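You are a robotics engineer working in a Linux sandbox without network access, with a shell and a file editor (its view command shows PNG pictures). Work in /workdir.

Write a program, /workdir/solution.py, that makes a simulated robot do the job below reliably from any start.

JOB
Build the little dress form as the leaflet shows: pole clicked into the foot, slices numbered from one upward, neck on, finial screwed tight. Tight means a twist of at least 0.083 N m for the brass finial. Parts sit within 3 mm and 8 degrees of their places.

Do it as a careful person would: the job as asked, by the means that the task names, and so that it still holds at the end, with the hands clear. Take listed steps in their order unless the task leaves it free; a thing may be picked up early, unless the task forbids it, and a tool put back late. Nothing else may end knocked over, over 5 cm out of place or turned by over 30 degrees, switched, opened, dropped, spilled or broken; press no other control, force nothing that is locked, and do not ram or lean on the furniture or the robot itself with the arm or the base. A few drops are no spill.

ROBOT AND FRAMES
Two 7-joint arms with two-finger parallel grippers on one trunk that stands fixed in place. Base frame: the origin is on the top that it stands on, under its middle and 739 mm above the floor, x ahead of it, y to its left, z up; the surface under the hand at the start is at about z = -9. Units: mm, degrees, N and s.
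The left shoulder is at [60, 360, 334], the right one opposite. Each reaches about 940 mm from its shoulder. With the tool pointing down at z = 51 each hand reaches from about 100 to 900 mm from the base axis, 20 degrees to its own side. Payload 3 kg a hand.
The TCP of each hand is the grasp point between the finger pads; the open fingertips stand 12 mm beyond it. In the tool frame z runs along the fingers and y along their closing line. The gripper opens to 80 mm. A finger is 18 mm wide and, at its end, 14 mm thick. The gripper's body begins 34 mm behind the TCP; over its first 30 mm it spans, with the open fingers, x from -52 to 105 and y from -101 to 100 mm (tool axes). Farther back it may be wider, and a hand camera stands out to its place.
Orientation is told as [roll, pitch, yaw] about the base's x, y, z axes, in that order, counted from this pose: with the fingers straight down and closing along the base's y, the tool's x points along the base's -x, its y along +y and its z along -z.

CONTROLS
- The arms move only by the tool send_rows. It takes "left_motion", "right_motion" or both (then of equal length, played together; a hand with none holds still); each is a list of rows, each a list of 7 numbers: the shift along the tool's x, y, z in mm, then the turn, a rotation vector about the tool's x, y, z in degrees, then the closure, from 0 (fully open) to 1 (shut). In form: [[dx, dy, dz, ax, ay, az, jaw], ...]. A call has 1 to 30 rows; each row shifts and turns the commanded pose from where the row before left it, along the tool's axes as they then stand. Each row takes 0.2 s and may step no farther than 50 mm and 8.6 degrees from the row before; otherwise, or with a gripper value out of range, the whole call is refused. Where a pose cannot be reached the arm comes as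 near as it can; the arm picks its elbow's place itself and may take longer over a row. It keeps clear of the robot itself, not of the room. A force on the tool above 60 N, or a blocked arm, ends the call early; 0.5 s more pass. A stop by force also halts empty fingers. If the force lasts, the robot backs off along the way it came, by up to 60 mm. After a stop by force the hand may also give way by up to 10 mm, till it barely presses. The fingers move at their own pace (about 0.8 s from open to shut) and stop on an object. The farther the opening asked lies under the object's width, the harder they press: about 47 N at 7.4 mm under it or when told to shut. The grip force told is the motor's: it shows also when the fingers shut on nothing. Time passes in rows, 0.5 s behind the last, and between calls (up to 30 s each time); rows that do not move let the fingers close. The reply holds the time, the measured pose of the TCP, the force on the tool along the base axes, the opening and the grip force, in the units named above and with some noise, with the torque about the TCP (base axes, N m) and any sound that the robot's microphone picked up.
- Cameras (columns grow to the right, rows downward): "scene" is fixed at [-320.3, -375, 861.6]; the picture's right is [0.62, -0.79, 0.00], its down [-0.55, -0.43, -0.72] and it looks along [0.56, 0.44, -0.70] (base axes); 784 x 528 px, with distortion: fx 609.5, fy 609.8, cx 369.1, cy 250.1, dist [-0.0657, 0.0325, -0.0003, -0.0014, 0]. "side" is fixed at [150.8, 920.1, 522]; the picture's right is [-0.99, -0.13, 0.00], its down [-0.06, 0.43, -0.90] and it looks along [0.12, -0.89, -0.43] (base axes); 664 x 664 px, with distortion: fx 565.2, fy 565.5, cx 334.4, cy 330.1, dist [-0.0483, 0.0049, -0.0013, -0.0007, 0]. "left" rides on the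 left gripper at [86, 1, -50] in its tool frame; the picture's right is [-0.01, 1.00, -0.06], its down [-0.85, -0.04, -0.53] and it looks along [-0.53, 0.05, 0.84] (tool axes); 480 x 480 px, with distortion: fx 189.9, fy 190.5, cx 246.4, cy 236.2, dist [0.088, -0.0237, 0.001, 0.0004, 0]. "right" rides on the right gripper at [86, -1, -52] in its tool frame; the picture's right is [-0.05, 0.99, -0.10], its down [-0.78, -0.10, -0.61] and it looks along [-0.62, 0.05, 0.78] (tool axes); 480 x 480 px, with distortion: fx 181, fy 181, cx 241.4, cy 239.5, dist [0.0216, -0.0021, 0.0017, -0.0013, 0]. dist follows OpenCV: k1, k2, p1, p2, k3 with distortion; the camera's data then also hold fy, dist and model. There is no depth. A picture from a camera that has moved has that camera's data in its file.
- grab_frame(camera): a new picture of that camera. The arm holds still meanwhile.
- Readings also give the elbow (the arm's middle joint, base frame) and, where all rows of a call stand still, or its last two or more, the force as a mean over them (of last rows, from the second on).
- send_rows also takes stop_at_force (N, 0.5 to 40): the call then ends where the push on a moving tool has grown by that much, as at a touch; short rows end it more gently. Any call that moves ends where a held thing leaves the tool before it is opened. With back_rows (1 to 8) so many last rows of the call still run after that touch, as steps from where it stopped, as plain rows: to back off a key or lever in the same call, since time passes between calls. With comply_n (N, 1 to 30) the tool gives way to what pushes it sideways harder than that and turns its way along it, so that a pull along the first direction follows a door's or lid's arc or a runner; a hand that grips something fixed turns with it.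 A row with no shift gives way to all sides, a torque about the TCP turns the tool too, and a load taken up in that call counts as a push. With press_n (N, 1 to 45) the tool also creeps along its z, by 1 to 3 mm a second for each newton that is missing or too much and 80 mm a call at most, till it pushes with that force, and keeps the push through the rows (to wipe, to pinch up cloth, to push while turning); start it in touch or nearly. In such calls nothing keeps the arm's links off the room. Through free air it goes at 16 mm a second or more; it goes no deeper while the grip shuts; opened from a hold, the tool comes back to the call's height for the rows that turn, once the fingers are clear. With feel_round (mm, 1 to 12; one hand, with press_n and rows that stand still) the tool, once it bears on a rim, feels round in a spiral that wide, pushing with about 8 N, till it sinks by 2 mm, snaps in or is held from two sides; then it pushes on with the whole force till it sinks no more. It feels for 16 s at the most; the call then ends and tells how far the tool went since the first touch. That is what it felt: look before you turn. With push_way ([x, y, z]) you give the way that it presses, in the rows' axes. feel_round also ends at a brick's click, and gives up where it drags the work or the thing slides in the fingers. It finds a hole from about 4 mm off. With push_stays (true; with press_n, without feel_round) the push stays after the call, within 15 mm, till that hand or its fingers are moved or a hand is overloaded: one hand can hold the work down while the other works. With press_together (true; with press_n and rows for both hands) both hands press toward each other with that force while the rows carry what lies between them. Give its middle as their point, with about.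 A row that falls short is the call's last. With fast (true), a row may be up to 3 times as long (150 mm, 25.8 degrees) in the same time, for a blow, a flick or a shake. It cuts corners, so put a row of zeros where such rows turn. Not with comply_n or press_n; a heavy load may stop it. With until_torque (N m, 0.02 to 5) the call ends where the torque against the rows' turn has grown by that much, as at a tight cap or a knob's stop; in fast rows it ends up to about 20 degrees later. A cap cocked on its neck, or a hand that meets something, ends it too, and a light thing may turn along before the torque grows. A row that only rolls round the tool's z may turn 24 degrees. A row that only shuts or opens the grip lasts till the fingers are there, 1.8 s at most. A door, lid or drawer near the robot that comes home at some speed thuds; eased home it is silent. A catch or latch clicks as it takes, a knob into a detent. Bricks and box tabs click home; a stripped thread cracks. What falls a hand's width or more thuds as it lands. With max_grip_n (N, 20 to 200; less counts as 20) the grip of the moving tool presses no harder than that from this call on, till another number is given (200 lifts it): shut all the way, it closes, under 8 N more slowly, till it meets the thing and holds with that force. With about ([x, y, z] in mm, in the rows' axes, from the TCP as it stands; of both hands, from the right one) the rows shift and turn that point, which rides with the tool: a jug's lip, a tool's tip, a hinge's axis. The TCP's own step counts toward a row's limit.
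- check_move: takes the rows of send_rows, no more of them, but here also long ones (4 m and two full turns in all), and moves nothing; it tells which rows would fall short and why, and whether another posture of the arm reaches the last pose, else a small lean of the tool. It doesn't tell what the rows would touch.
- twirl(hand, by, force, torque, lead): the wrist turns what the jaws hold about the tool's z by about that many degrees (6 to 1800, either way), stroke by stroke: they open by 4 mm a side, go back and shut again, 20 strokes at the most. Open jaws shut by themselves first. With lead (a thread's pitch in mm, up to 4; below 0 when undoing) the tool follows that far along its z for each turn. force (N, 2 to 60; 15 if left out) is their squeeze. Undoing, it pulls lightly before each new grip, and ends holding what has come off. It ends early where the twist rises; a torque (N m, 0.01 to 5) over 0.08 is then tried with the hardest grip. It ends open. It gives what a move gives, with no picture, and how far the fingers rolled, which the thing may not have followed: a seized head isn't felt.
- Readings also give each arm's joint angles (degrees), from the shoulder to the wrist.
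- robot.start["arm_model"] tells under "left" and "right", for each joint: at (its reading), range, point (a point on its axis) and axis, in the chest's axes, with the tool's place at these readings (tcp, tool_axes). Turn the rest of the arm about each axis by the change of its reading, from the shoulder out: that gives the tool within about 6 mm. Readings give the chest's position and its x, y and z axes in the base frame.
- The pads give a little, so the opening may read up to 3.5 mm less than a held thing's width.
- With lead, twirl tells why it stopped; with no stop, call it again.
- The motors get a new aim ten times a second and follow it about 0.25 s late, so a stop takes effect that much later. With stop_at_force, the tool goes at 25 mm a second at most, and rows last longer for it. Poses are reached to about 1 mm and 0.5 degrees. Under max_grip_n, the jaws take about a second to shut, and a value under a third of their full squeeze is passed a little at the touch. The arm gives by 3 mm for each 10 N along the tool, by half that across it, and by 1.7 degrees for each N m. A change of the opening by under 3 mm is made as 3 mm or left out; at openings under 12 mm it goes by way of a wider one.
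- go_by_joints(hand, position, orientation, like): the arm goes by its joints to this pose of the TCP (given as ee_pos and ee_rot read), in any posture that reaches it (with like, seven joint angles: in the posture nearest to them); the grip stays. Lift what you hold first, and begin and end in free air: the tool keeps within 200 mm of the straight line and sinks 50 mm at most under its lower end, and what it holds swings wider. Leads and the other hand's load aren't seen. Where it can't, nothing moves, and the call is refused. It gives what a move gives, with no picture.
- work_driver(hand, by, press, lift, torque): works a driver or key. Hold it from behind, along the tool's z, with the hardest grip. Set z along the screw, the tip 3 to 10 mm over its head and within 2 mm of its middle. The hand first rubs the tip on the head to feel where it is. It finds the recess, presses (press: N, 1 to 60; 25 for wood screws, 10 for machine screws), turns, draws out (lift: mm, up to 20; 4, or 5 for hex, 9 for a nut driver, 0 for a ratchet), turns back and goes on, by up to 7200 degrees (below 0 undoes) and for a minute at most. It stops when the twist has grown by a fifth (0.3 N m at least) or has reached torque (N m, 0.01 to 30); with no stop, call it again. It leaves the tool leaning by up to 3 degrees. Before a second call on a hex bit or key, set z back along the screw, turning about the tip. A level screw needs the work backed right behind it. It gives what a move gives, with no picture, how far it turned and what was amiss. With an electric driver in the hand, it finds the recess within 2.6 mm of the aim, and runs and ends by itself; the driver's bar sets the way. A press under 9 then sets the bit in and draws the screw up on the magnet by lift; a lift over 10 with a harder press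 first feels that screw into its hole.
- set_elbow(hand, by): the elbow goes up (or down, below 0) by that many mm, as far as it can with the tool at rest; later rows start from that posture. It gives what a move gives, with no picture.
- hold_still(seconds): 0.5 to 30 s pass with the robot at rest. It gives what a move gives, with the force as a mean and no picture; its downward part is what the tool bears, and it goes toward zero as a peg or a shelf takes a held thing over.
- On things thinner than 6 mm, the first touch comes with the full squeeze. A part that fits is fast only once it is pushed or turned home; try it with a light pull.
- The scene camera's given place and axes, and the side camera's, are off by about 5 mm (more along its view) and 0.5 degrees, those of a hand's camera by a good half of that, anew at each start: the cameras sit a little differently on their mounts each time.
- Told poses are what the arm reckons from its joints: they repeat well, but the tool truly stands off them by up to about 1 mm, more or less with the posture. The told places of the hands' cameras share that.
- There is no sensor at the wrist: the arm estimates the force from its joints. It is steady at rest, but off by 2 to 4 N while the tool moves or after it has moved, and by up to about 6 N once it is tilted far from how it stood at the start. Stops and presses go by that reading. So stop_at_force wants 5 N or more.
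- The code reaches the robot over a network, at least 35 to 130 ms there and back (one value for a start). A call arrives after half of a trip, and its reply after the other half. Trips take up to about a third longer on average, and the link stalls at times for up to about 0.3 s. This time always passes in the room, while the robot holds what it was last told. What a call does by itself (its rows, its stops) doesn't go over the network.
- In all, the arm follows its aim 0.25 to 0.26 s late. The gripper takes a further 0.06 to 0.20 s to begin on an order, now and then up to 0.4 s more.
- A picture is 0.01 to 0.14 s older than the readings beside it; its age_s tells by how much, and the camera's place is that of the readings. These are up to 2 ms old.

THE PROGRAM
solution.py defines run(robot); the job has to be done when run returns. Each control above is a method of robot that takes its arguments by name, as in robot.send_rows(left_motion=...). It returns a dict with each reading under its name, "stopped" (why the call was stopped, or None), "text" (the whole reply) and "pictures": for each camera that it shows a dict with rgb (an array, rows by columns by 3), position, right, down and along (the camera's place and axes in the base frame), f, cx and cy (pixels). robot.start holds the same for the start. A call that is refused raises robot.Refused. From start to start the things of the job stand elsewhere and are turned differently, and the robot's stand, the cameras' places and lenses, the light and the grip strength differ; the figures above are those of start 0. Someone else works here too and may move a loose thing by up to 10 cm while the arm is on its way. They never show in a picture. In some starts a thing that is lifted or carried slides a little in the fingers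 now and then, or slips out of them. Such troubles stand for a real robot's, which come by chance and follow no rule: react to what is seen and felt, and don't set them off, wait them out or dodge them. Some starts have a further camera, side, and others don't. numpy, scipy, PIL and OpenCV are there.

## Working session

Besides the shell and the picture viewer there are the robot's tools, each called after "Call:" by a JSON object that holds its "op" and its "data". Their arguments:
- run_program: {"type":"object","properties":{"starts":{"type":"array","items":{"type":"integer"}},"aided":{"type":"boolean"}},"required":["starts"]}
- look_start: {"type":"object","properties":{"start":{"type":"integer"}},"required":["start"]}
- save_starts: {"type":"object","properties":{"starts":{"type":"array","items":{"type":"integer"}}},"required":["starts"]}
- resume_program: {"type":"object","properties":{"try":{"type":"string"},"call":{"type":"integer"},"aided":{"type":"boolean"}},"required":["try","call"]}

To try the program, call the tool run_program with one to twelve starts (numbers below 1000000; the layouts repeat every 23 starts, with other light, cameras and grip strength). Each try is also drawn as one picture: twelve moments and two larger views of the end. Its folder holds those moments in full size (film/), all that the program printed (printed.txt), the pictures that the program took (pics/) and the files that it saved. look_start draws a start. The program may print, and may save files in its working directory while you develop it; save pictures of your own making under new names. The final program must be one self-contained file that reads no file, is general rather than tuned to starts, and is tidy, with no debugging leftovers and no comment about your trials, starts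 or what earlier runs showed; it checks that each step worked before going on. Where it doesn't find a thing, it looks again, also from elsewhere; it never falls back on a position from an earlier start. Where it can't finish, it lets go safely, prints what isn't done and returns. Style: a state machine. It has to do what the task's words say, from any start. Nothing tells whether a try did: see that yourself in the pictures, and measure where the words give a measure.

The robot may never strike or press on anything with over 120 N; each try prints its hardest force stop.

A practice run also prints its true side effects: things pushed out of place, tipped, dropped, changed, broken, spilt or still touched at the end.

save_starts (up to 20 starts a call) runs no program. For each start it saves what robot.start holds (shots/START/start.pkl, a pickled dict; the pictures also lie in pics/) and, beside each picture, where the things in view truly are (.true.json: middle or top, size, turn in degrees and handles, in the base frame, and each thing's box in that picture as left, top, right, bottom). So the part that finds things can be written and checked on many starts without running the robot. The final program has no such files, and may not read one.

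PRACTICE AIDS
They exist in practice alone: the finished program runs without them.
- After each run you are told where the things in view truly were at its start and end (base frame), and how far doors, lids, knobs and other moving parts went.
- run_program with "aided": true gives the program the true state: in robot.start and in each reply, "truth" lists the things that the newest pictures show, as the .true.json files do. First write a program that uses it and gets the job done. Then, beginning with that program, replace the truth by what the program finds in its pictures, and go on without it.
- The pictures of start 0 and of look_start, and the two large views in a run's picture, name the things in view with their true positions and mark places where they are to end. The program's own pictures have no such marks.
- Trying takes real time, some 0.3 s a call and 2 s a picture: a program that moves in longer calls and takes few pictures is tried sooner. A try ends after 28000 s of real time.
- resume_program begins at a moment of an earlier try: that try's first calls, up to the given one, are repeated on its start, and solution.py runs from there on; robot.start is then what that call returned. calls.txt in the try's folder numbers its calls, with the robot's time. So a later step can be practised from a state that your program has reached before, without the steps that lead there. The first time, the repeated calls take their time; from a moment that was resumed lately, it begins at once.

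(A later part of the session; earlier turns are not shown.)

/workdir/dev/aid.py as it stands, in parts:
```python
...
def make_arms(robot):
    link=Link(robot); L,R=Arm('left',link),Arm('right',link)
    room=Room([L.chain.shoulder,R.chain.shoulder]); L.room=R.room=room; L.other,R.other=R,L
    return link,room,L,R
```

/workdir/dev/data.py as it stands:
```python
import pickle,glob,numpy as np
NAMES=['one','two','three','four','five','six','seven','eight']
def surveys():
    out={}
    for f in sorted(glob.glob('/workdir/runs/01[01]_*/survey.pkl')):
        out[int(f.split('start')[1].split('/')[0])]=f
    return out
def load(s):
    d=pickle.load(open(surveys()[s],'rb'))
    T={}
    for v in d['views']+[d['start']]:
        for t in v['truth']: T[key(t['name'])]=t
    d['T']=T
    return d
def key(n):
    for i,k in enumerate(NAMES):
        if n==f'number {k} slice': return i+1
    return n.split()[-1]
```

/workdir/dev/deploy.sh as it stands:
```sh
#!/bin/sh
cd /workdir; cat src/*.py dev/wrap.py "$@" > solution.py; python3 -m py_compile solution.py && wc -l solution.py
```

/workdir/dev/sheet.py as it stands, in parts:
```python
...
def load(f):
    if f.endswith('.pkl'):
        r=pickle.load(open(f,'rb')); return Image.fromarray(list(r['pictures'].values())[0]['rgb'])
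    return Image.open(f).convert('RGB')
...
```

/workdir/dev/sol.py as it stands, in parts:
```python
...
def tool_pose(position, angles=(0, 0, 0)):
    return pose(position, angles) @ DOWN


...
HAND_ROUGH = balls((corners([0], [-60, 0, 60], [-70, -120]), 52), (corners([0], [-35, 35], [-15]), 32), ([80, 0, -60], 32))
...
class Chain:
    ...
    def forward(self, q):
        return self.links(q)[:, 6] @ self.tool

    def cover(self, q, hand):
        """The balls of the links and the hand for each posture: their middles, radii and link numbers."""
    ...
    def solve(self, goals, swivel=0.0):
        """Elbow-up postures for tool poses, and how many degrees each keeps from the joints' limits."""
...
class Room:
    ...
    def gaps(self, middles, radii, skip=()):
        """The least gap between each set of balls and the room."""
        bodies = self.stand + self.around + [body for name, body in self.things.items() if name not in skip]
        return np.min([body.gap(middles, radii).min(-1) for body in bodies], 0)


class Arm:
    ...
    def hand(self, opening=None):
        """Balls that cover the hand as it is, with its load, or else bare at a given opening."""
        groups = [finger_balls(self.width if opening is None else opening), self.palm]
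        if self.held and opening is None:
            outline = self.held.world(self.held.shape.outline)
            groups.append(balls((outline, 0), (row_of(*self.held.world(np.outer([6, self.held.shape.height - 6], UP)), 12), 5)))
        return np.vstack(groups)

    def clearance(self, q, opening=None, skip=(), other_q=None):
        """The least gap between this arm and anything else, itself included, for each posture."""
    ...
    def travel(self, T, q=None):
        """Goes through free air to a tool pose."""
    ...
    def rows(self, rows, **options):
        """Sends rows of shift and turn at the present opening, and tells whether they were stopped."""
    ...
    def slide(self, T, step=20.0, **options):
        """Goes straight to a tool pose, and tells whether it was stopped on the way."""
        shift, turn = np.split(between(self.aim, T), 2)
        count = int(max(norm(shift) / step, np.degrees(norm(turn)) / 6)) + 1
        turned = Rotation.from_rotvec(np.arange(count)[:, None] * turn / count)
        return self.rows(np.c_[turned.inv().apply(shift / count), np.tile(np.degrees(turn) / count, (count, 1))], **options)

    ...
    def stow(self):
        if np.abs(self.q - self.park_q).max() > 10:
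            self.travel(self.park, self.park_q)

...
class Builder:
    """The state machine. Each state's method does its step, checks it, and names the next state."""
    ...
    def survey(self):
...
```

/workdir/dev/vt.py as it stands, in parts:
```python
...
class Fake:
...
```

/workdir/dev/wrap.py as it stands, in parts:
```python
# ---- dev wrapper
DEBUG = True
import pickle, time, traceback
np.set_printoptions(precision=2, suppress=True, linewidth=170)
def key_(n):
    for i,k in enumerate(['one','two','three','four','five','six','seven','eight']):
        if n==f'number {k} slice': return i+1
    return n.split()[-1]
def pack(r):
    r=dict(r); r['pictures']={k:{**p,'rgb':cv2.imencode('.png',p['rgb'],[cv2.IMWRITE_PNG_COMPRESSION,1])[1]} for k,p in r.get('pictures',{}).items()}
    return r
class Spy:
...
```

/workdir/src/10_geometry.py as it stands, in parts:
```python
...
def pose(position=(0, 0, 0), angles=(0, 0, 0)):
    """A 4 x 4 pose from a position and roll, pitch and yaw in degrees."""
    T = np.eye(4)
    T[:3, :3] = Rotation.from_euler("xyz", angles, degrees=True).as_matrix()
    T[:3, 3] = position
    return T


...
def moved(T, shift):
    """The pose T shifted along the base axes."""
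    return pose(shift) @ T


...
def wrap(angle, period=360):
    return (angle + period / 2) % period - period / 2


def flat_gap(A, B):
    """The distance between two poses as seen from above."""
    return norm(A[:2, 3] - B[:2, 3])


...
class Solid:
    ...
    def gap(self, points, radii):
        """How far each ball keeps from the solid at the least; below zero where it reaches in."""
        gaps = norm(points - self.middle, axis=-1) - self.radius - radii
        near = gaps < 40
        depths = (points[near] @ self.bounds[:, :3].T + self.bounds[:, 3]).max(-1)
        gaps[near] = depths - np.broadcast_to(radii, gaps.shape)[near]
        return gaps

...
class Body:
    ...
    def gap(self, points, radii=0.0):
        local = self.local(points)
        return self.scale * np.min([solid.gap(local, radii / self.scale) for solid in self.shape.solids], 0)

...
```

View /workdir/pics/a.png

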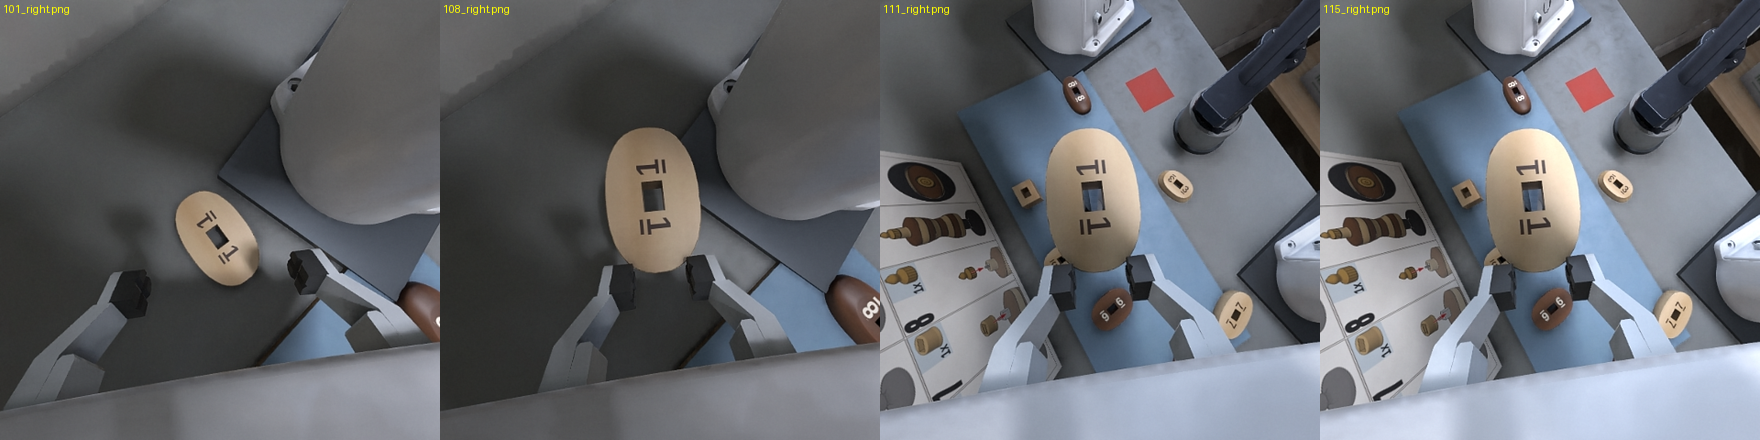

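```bash
cd /workdir && cat > dev/exp_self.py <<'E'
def run(robot):
    B=Builder(robot); B.survey(); room=B.room; rng=np.random.default_rng(1); out=[]
    stand=room.stand
    for arm in B.arms[::-1]:
        arm.other.stow(); n=0
        while n<45:
            kind=('own','other','own','other','post')[n%5]
            c={'own':arm.chain.shoulder,'other':arm.other.chain.shoulder,'post':np.zeros(3)}[kind]*[1,1,0]+[0,0,rng.uniform(45,70)]
            az=np.radians(rng.uniform(-80,80)); way=np.array([np.cos(az),np.sin(az),0])
            R=tool_pose((0,0,0),(0,0,rng.uniform(-180,180)))@pose(angles=(0,rng.uniform(-45,45),0))
            P=np.array([moved(R,c+r*way) for r in np.arange(340,60,-5.)])
            q,spare=arm.chain.solve(P,rng.choice([0,0,20,-20,40]))
            m,r,l=arm.chain.cover(q,arm.hand()); mv=l>=2
            room.stand=stand[3:]; g_room=room.gaps(m[:,mv],r[mv]); room.stand=stand
            g=arm.clearance(q)
            ok=np.cumprod((spare>4)&(g_room>12)&(g>(4 if kind=='post' else -12)))>0
            if ok.sum()<4 or g[ok][-1]>12 or g[0]<20: continue
            last=ok.sum()-1; first=max(0,last-16)
            if g[first]<20: continue
            try: arm.travel(P[first],q[first])
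            except Trouble as e: print(e); continue
            arm.slide(P[last],5); n+=1
            t=[x for x in B.link.readings['text'].split('\n') if 'reach' in x or 'leant' in x]
            out.append((arm.side,kind,arm.q,arm.other.q,t,flat_gap(arm.T,P[last])))
            arm.aim=arm.T; arm.slide(moved(arm.T,50*way),10)
    pickle.dump((pack(robot.start),out),open('self.pkl','wb'))
DEBUG=False
E
dev/deploy.sh dev/exp_self.py
```

```text
1634 solution.py
```

Call:
{"op": "run_program", "data": {"starts": [0], "aided": true}}

```text
start 0: the program crashed; ended at 0 s after 0 calls; force stops 0; side effects: none; picture: runs/017_start0/film.png
truly, at the start (base frame, mm): iron foot middle [291.0, -13.0, 24.0], turned -95.0 degrees; number one slice middle [263.0, -360.0, 2.0], turned 82.0 degrees; number two slice middle [271.0, -119.0, 5.0], turned -117.0 degrees; number three slice middle [125.0, 56.0, -1.0], turned 97.0 degrees; number four slice middle [334.0, 298.0, 5.0], turned -1.0 degrees; number five slice middle [387.0, 18.0, 5.0], turned -6.0 degrees; number six slice middle [376.0, 141.0, 5.0], turned 179.0 degrees; number seven slice middle [219.0, 293.0, 5.0], turned -166.0 degrees; number eight slice middle [153.0, -220.0, 5.0], turned 77.0 degrees; wooden neck middle [485.0, 309.0, 3.0], turned -7.0 degrees; flat pole middle [359.0, -116.0, 84.0], turned 79.0 degrees; brass finial middle [440.0, 288.0, 11.0], turned -16.0 degrees; leaflet middle [557.0, -68.0, 124.0], turned -102.0 degrees; blue work board middle [292.0, 2.0, 6.0], turned -101.0 degrees; orange t-shirt middle [359.0, 520.0, 22.0], its own corners (two of the hem, then the upper outer ends) [[366.0, 484.0, -2.0], [374.0, 510.0, -7.0], [453.0, 560.0, -8.0],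 [254.0, 512.0, -7.0]], the middle of its top edge [349.0, 566.0, -7.0], 21% lying open
truly, at the end (base frame, mm): iron foot middle [291.0, -13.0, 24.0], turned -95.0 degrees; number one slice middle [263.0, -360.0, 2.0], turned 82.0 degrees; number two slice middle [271.0, -119.0, 5.0], turned -117.0 degrees; number three slice middle [125.0, 56.0, -1.0], turned 97.0 degrees; number four slice middle [334.0, 298.0, 5.0], turned -1.0 degrees; number five slice middle [387.0, 18.0, 5.0], turned -6.0 degrees; number six slice middle [376.0, 141.0, 5.0], turned 179.0 degrees; number seven slice middle [219.0, 293.0, 5.0], turned -166.0 degrees; number eight slice middle [153.0, -220.0, 5.0], turned 77.0 degrees; wooden neck middle [485.0, 309.0, 3.0], turned -7.0 degrees; flat pole middle [359.0, -116.0, 84.0], turned 79.0 degrees; brass finial middle [440.0, 288.0, 11.0], turned -16.0 degrees; leaflet middle [557.0, -68.0, 124.0], turned -102.0 degrees; blue work board middle [292.0, 2.0, 6.0], turned -101.0 degrees; orange t-shirt middle [359.0, 520.0, 22.0], its own corners (two of the hem, then the upper outer ends) [[366.0, 484.0, -2.0], [374.0, 510.0, -7.0], [453.0, 560.0, -8.0], [254.0, 512.0, -7.0]], the middle of its top edge [349.0, 566.0, -7.0], 21% lying open
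survey pole call <function Robot.__getattr__.<locals>.call at 0x7ff4fc003060> pic <function Robot.__getattr__.<locals>.call at 0x7ff4fc003060> t 0.0
Traceback (most recent call last):
  File "solution.py", line 1609, in run
    B=Builder(robot); B.survey(); room=B.room; rng=np.random.default_rng(1); out=[]
                      ~~~~~~~~^^
  File "solution.py", line 1584, in new
    spy.put(('state',name,dict(count=self.count,arm=self.arm.side,things={k:(b.T,b.scale) for k,b in self.room.things.items()},board=self.room.board,scale=self.room.scale,
    ~~~~~~~^^^^^^^^^^^^^^^^^^^^^^^^^^^^^^^^^^^^^^^^^^^^^^^^^^^^^^^^^^^^^^^^^^^^^^^^^^^^^^^^^^^^^^^^^^^^^^^^^^^^^^^^^^^^^^^^^^^^^^^^^^^^^^^^^^^^^^^^^^^^^^^^^^^^^^^^^^^^^^^^
TypeError: Robot.__getattr__.<locals>.call() takes 0 positional arguments but 1 was given
```

```bash
cd /workdir && sed -i 's/B=Builder(robot); B.survey(); room=B.room/B=Builder(Spy(robot)); B.survey(); B.link.robot=robot; room=B.room/' dev/exp_self.py && python3 - <<'E'
p='dev/wrap.py'; s=open(p).read()
s=s.replace("DEBUG = True\n","""DEBUG = True
import builtins
_out=None
def print(*a):
    global _out
    if _out is None: _out=open('log.txt','w')
    builtins.print(*a,file=_out,flush=True)
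    t=str(a[0])
    if t[:1].isupper(): builtins.print(*a)
""")
open(p,'w').write(s)
E
dev/deploy.sh dev/exp_self.py
```

```text
1642 solution.py
```

Call:
{"op": "run_program", "data": {"starts": [0], "aided": true}}

```text
start 0: the program ran to its end; ended at 1609 s after 338 calls; force stops 0; side effects: none; picture: runs/018_start0/film.png
truly, at the start (base frame, mm): iron foot middle [291.0, -13.0, 24.0], turned -95.0 degrees; number one slice middle [263.0, -360.0, 2.0], turned 82.0 degrees; number two slice middle [271.0, -119.0, 5.0], turned -117.0 degrees; number three slice middle [125.0, 56.0, -1.0], turned 97.0 degrees; number four slice middle [334.0, 298.0, 5.0], turned -1.0 degrees; number five slice middle [387.0, 18.0, 5.0], turned -6.0 degrees; number six slice middle [376.0, 141.0, 5.0], turned 179.0 degrees; number seven slice middle [219.0, 293.0, 5.0], turned -166.0 degrees; number eight slice middle [153.0, -220.0, 5.0], turned 77.0 degrees; wooden neck middle [485.0, 309.0, 3.0], turned -7.0 degrees; flat pole middle [359.0, -116.0, 84.0], turned 79.0 degrees; brass finial middle [440.0, 288.0, 11.0], turned -16.0 degrees; leaflet middle [557.0, -68.0, 124.0], turned -102.0 degrees; blue work board middle [292.0, 2.0, 6.0], turned -101.0 degrees; orange t-shirt middle [359.0, 520.0, 22.0], its own corners (two of the hem, then the upper outer ends) [[366.0, 484.0, -2.0], [374.0, 510.0, -7.0], [453.0, 560.0, -8.0], [254.0, 512.0, -7.0]], the middle of its top edge [349.0, 566.0, -7.0], 21% lying open
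truly, at the end (base frame, mm): iron foot middle [291.0, -13.0, 24.0], turned -95.0 degrees; number one slice middle [263.0, -360.0, 2.0], turned 82.0 degrees; number two slice middle [271.0, -119.0, 5.0], turned -117.0 degrees; number three slice middle [125.0, 56.0, -1.0], turned 97.0 degrees; number four slice middle [334.0, 298.0, 5.0], turned -1.0 degrees; number five slice middle [387.0, 18.0, 5.0], turned -6.0 degrees; number six slice middle [376.0, 141.0, 5.0], turned 179.0 degrees; number seven slice middle [219.0, 293.0, 5.0], turned -166.0 degrees; number eight slice middle [153.0, -220.0, 5.0], turned 77.0 degrees; wooden neck middle [485.0, 309.0, 3.0], turned -7.0 degrees; flat pole middle [359.0, -116.0, 84.0], turned 79.0 degrees; brass finial middle [440.0, 288.0, 11.0], turned -16.0 degrees; blue work board middle [292.0, 2.0, 6.0], turned -101.0 degrees; leaflet middle [557.0, -68.0, 124.0], turned -102.0 degrees
```

```bash
cd /workdir && cat >> dev/vt.py <<'E'
def unpack(r):
    r=dict(r); r['pictures']={k:{**p,'rgb':cv2.imdecode(p['rgb'],1)} for k,p in r.get('pictures',{}).items()}
    return r
E
./py <<'E'
st,out=pickle.load(open('/workdir/runs/018_start0/self.pkl','rb'))
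link,room,L,R=make_arms(Fake(unpack(st))); rows=[]
for side,kind,q,oq,t,short in out:
    a=L if side=='left' else R
    hand=a.hand(80); m,r,l=a.chain.cover(q[None],hand); m=m[0]; mv=l>=4; res=[]
    for nm,b in zip(('post','baseL','baseR'),room.stand):
        g=b.gap(m[mv],r[mv]); i=np.flatnonzero(mv)[g.argmin()]; res.append((g.min(),nm,i))
    th,sz,tl=a.other.chain.cover(oq[None],HAND_ROUGH); ap=cdist(m,th[0])-r[:,None]-sz; i,j=np.unravel_index(ap.argmin(),ap.shape); res.append((ap.min(),f'oth{tl[j]}.{j}',i))
    ap=(cdist(m,m)-r[:,None]-r)+1e3*~((l>=5)[:,None]&(l<=1)); i,j=np.unravel_index(ap.argmin(),ap.shape); res.append((ap.min(),f'own{l[j]}.{j}',i))
    res.sort(); n0=(l<6).sum()
    rows.append((bool(t),kind,res[0][0],' | '.join(f"{g:.0f} {nm} L{l[i]} "+(str(hand[i-n0].round().astype(int)) if l[i]==6 else str(i)) for g,nm,i in res[:2] if g<res[0][0]+15),t[0].split('(')[1][7:40] if t else '',round(short)))
for r in sorted(rows,key=lambda r:r[:3]):
    if r[0]: print(r[1],r[3],r[4],r[5])
print('not short',[(r[1],round(r[2])) for r in rows if not r[0]])
E
```

```text
other 4 oth0.7 L5 29  the arm would meet the other arm 5
other 7 oth0.6 L5 29  the arm would meet the other arm 6
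other 8 oth0.7 L5 29  the arm would meet the other arm 9
other 10 oth0.7 L4 25  the arm would meet the robot's b 5
other 10 oth0.7 L4 25  the arm would meet the other arm 10
other 14 oth0.2 L5 29  the arm would meet the robot's b 23
other 15 oth0.7 L4 22  the arm would meet the other arm 14
other 20 oth0.7 L4 25  the arm would meet the robot's b 26
other 20 oth0.7 L5 29  the arm would meet the robot's b 19
other 23 baseL L6 [ 92  -1 -59  19] | 24 oth0.0 L6 [ 92  -1 -59  19]  the arm would meet the robot's b 26
other 25 oth0.7 L5 29 | 36 baseR L6 [ 90   0 -55  19]  the arm would meet the robot's b 24
other 29 post L4 25 | 37 oth0.7 L5 29 the arm would meet the robot's bo 43
other 31 baseR L6 [ 10 -79 -82  22] | 31 oth0.1 L6 [   0  -55 -125   35]  the arm would meet the robot's b 33
other 32 post L4 25 | 34 baseR L6 [ -9 -91 -44  10] the arm would meet the robot's bo 45
other 33 oth0.7 L4 25 | 42 baseR L6 [-10 -79 -56  22] the arm would meet the robot's bo 54
other 34 baseR L6 [ 10 -79 -56  22] | 38 oth0.0 L6 [ 10 -79 -82  22]  the arm would meet the robot's b 38
other 35 baseR L6 [-10  79 -82  22] | 39 oth0.0 L6 [-10  79 -82  22] the arm would meet the robot's bo 41
other 36 baseL L6 [ 92  -1 -59  19] | 37 oth0.0 L6 [ 92  -1 -59  19]  the arm would meet the robot's b 39
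other 37 baseR L6 [ 90   0 -55  19] | 40 post L6 [-10  20 -56  22]  the arm would meet the robot's b 35
other 38 baseL L6 [-10 -79 -56  22] | 44 oth0.0 L6 [ 10 -79 -82  22] the arm would meet the robot's bo 45
other 38 baseL L6 [  9  91 -44  10] | 46 post L6 [ 10 -79 -82  22] the arm would meet the robot's bo 46
other 38 baseL L6 [ -9 -91 -44  10] | 44 oth0.0 L6 [ 10 -79 -82  22] the arm would meet the robot's bo 48
other 39 baseL L6 [-10  79 -56  22] | 45 oth0.0 L6 [-10  79 -56  22] the arm would meet the robot's bo 52
other 39 baseL L6 [ -9 -91 -44  10] | 44 post L5 27 the arm would meet the robot's bo 44
other 40 baseL L6 [  9 -91 -44  10] | 50 oth0.0 L6 [ 10 -79 -56  22] the arm would meet the robot's bo 50
other 40 baseL L6 [-10  20 -56  22] | 46 oth0.0 L6 [-10  79 -82  22] the arm would meet the robot's bo 47
other 40 baseL L6 [ 0 52  3  2] | 45 oth0.0 L6 [ 10  79 -82  22] the arm would meet the robot's bo 44
other 40 baseL L6 [  7 -42  -4   2] | 43 oth0.0 L6 [-10 -79 -82  22] the arm would meet the robot's bo 43
not short [('own', 10), ('own', 8), ('post', 5), ('own', 10), ('own', 0), ('other', 0), ('post', 6), ('own', 10), ('own', 12), ('post', 10), ('own', 11), ('other', 11), ('own', 3), ('other', 8), ('post', 18), ('own', 8), ('own', 11), ('post', 5), ('own', 12), ('other', 6), ('own', 9), ('post', 5), ('own', 10), ('own', -2), ('post', 6), ('own', 10), ('own', 12), ('post', 3), ('own', 11), ('own', 12), ('post', 14), ('own', 4), ('own', 5), ('post', 8), ('own', 8), ('other', 7), ('own', 1), ('post', 5), ('own', 6), ('own', 7), ('post', 5), ('own', 5), ('own', 11), ('post', 14), ('own', 12), ('other', 0), ('own', 8), ('post', 4), ('own', 12), ('own', 6), ('post', 5), ('own', 7), ('own', 10), ('other', 1), ('post', 11), ('own', 8), ('own', 12), ('post', 11), ('own',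 10), ('other', 1), ('own', 5), ('post', 6)]
```

```bash
cd /workdir && ./py <<'E'
import matplotlib
E
./py <<'E'
st,out=pickle.load(open('/workdir/runs/018_start0/self.pkl','rb'))
link,room,L,R=make_arms(Fake(unpack(st))); rows=[]
f=open('/workdir/runs/016_start0/log.pkl','rb')
while True:
    n,kw,r=pickle.load(f)
    if n=='send_rows' and 'out of reach' in r['text']: out.append(('right','own',np.array(r['right_joint angles']),np.array(r['left_joint angles']),['body'],12)); break
for side,kind,q,oq,t,short in out:
    if kind=='post': continue
    a=L if side=='left' else R
    hand=a.hand(80); m,r,l=a.chain.cover(q[None],hand); m=m[0]
    c=(a if kind=='own' else a.other).chain.shoulder; d=(m-c*[1,1,0])*[1,np.sign(c[1]),1]; rad=norm(d[:,:2],axis=1)-r
    s=''
    for mv in (l==6,(l==4)|(l==5)):
        i=np.flatnonzero(mv)[rad[mv].argmin()]; s+=f' rad {rad[i]:.0f} az {np.degrees(np.arctan2(d[i,1],d[i,0])):.0f} z {d[i,2]:.0f} r {r[i]:.0f} |'
    T=a.chain.forward(q[None])[0]; loc=T[:3,:3].T@((c-T[:3,3])*[1,1,0])
    rows.append((bool(t) and 'body' in t[0],kind,rad[l==6].min(),s,loc.round()))
for r in sorted(rows,key=lambda r:r[:3]):
    if r[0] or r[2]<135: print(int(r[0]),r[1],r[3],r[4])
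E
```

```text
Traceback (most recent call last):
  File "/tmp/t_1630.py", line 4, in <module>
    import matplotlib
ModuleNotFoundError: No module named 'matplotlib'
Traceback (most recent call last):
  File "/tmp/t_1636.py", line 6, in <module>
    f=open('/workdir/runs/016_start0/log.pkl','rb')
FileNotFoundError: [Errno 2] No such file or directory: '/workdir/runs/016_start0/log.pkl'
```

```bash
cd /workdir && ls -la runs/016_start0 runs/018_start0 | head -30; grep -n "" runs/016_start0/calls.txt | sed -n '80,86p' | cut -c1-200; ./py <<'E'
st,out=pickle.load(open('/workdir/runs/018_start0/self.pkl','rb'))
link,room,L,R=make_arms(Fake(unpack(st))); rows=[]
for side,kind,q,oq,t,short in out:
    if kind=='post': continue
    a=L if side=='left' else R
    hand=a.hand(80); m,r,l=a.chain.cover(q[None],hand); m=m[0]
    c=(a if kind=='own' else a.other).chain.shoulder; d=(m-c*[1,1,0])*[1,np.sign(c[1]),1]; rad=norm(d[:,:2],axis=1)-r
    s=''
    for mv in (l==6,(l==4)|(l==5)):
        i=np.flatnonzero(mv)[rad[mv].argmin()]; s+=f' rad {rad[i]:.0f} az {np.degrees(np.arctan2(d[i,1],d[i,0])):.0f} z {d[i,2]:.0f} r {r[i]:.0f} |'
    T=a.chain.forward(q[None])[0]; loc=T[:3,:3].T@((c-T[:3,3])*[1,1,0])
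    rows.append((bool(t) and "robot's b" in t[0],kind,rad[l==6].min(),s,loc.round()))
for r in sorted(rows,key=lambda r:r[:3]):
    if r[0] or r[2]<135: print(int(r[0]),r[1],r[3],r[4])
E
```

```text
runs/016_start0:
total 1552
drwxr-xr-x  4 agent agent    4096 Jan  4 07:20 .
drwxr-xr-x 31 agent agent    4096 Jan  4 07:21 ..
-rw-r--r--  1 agent agent    2421 Jan  1  1970 calls.txt
drwxr-xr-x  2 agent agent    4096 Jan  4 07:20 film
-rw-r--r--  1 agent agent 1481157 Jan  1  1970 film.png
drwxr-xr-x  2 agent agent    4096 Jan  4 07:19 pics
-rw-r--r--  1 agent agent    5391 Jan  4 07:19 printed.txt
-rw-r--r--  1 agent agent   76602 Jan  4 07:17 solution.py

runs/018_start0:
total 3364
drwxr-xr-x  4 agent agent    4096 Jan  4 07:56 .
drwxr-xr-x 31 agent agent    4096 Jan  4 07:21 ..
-rw-r--r--  1 agent agent    7855 Jan  1  1970 calls.txt
drwxr-xr-x  2 agent agent    4096 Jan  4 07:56 film
-rw-r--r--  1 agent agent 1497046 Jan  1  1970 film.png
-rw-r--r--  1 agent agent     191 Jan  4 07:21 log.txt
drwxr-xr-x  2 agent agent    4096 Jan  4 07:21 pics
-rw-r--r--  1 agent agent       0 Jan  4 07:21 printed.txt
-rw-r--r--  1 agent agent 1834862 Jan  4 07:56 self.pkl
-rw-r--r--  1 agent agent   78412 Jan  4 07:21 solution.py
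80:80 144.4 s send_rows
81:81 147.8 s go_by_joints
82:82 147.9 s grab_frame
83:83 149.0 s send_rows
84:84 151.0 s send_rows
85:85 152.9 s send_rows
86:86 154.3 s send_rows
0 other  rad 95 az -21 z 187 r 47 | rad 61 az -24 z 284 r 50 | [-174.   28.  -57.]
0 other  rad 98 az -26 z 173 r 47 | rad 59 az -36 z 266 r 50 | [-171.   63.  -78.]
0 other  rad 100 az -37 z 195 r 47 | rad 80 az -38 z 296 r 50 | [-167.  -13.  -28.]
0 other  rad 100 az -87 z 144 r 22 | rad 116 az -61 z 270 r 53 | [128. 132. -14.]
0 other  rad 102 az -18 z 197 r 47 | rad 70 az -19 z 295 r 50 | [-180.   13.  -54.]
0 other  rad 107 az -74 z 111 r 22 | rad 114 az -86 z 260 r 56 | [-133.   78.   13.]
0 other  rad 110 az 1 z 111 r 10 | rad 84 az -17 z 278 r 56 | [ -20. -203.   15.]
0 other  rad 112 az -11 z 136 r 22 | rad 112 az -79 z 259 r 56 | [-144.  -90.   -2.]
0 other  rad 119 az -60 z 158 r 47 | rad 62 az -72 z 240 r 50 | [-189.  -66. -142.]
0 other  rad 119 az -34 z 120 r 17 | rad 112 az -64 z 282 r 56 | [-148.   -4.   47.]
0 other  rad 122 az -30 z 167 r 47 | rad 60 az -34 z 250 r 50 | [-202.   21. -145.]
0 other  rad 128 az -39 z 108 r 22 | rad 86 az -38 z 278 r 56 | [-124.   92.   56.]
1 other  rad 82 az -57 z 167 r 19 | rad 129 az -51 z 293 r 56 | [92. 56. 74.]
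1 other  rad 90 az 7 z 175 r 35 | rad 97 az -21 z 285 r 50 | [ 129. -136.  -47.]
1 other  rad 97 az -29 z 156 r 19 | rad 158 az -37 z 282 r 56 | [130.  43.  82.]
1 other  rad 98 az -9 z 141 r 22 | rad 133 az -26 z 266 r 53 | [ 101. -158.   -2.]
1 other  rad 98 az 19 z 142 r 35 | rad 73 az -25 z 229 r 50 | [-149.  117. -135.]
1 other  rad 98 az 4 z 131 r 22 | rad 129 az -42 z 212 r 56 | [-50. 198. -20.]
1 other  rad 100 az -1 z 124 r 22 | rad 113 az -54 z 279 r 56 | [-101.  157.    4.]
1 other  rad 100 az -56 z 120 r 22 | rad 111 az -79 z 259 r 56 | [-93. 145.  27.]
1 other  rad 101 az -84 z 124 r 22 | rad 160 az -80 z 269 r 53 | [ -71. -175.   17.]
1 other  rad 102 az -33 z 117 r 22 | rad 138 az -58 z 246 r 56 | [-82. 162.  25.]
1 other  rad 102 az -80 z 118 r 19 | rad 128 az -55 z 272 r 53 | [ 149. -107.   -3.]
1 other  rad 102 az -66 z 142 r 22 | rad 142 az -80 z 267 r 53 | [-85. 184. -10.]
1 other  rad 103 az -36 z 146 r 22 | rad 149 az -46 z 270 r 53 | [ -52. -202.  -13.]
1 other  rad 103 az -58 z 130 r 22 | rad 168 az -83 z 217 r 53 | [ -39. -204.  -35.]
1 other  rad 103 az -78 z 131 r 22 | rad 153 az -86 z 252 r 53 | [-35. 204. -11.]
1 other  rad 104 az -89 z 128 r 19 | rad 164 az -68 z 266 r 53 | [170. -84.  24.]
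1 other  rad 104 az -60 z 131 r 22 | rad 166 az -81 z 231 r 53 | [ -29. -205.  -19.]
1 other  rad 104 az -12 z 128 r 22 | rad 149 az -29 z 246 r 53 | [ 64. 202. -29.]
1 other  rad 104 az -26 z 122 r 22 | rad 155 az -27 z 272 r 53 | [ -43. -199.    3.]
1 other  rad 105 az -54 z 99 r 10 | rad 186 az -69 z 232 r 53 | [  19. -199.   12.]
1 other  rad 105 az -68 z 90 r 10 | rad 162 az -53 z 242 r 53 | [ -3. 206.  -0.]
1 other  rad 105 az -34 z 112 r 10 | rad 158 az -45 z 269 r 53 | [ -0. 206.   1.]
1 other  rad 108 az -62 z 100 r 22 | rad 137 az -64 z 276 r 56 | [ -49. -209.  -46.]
```

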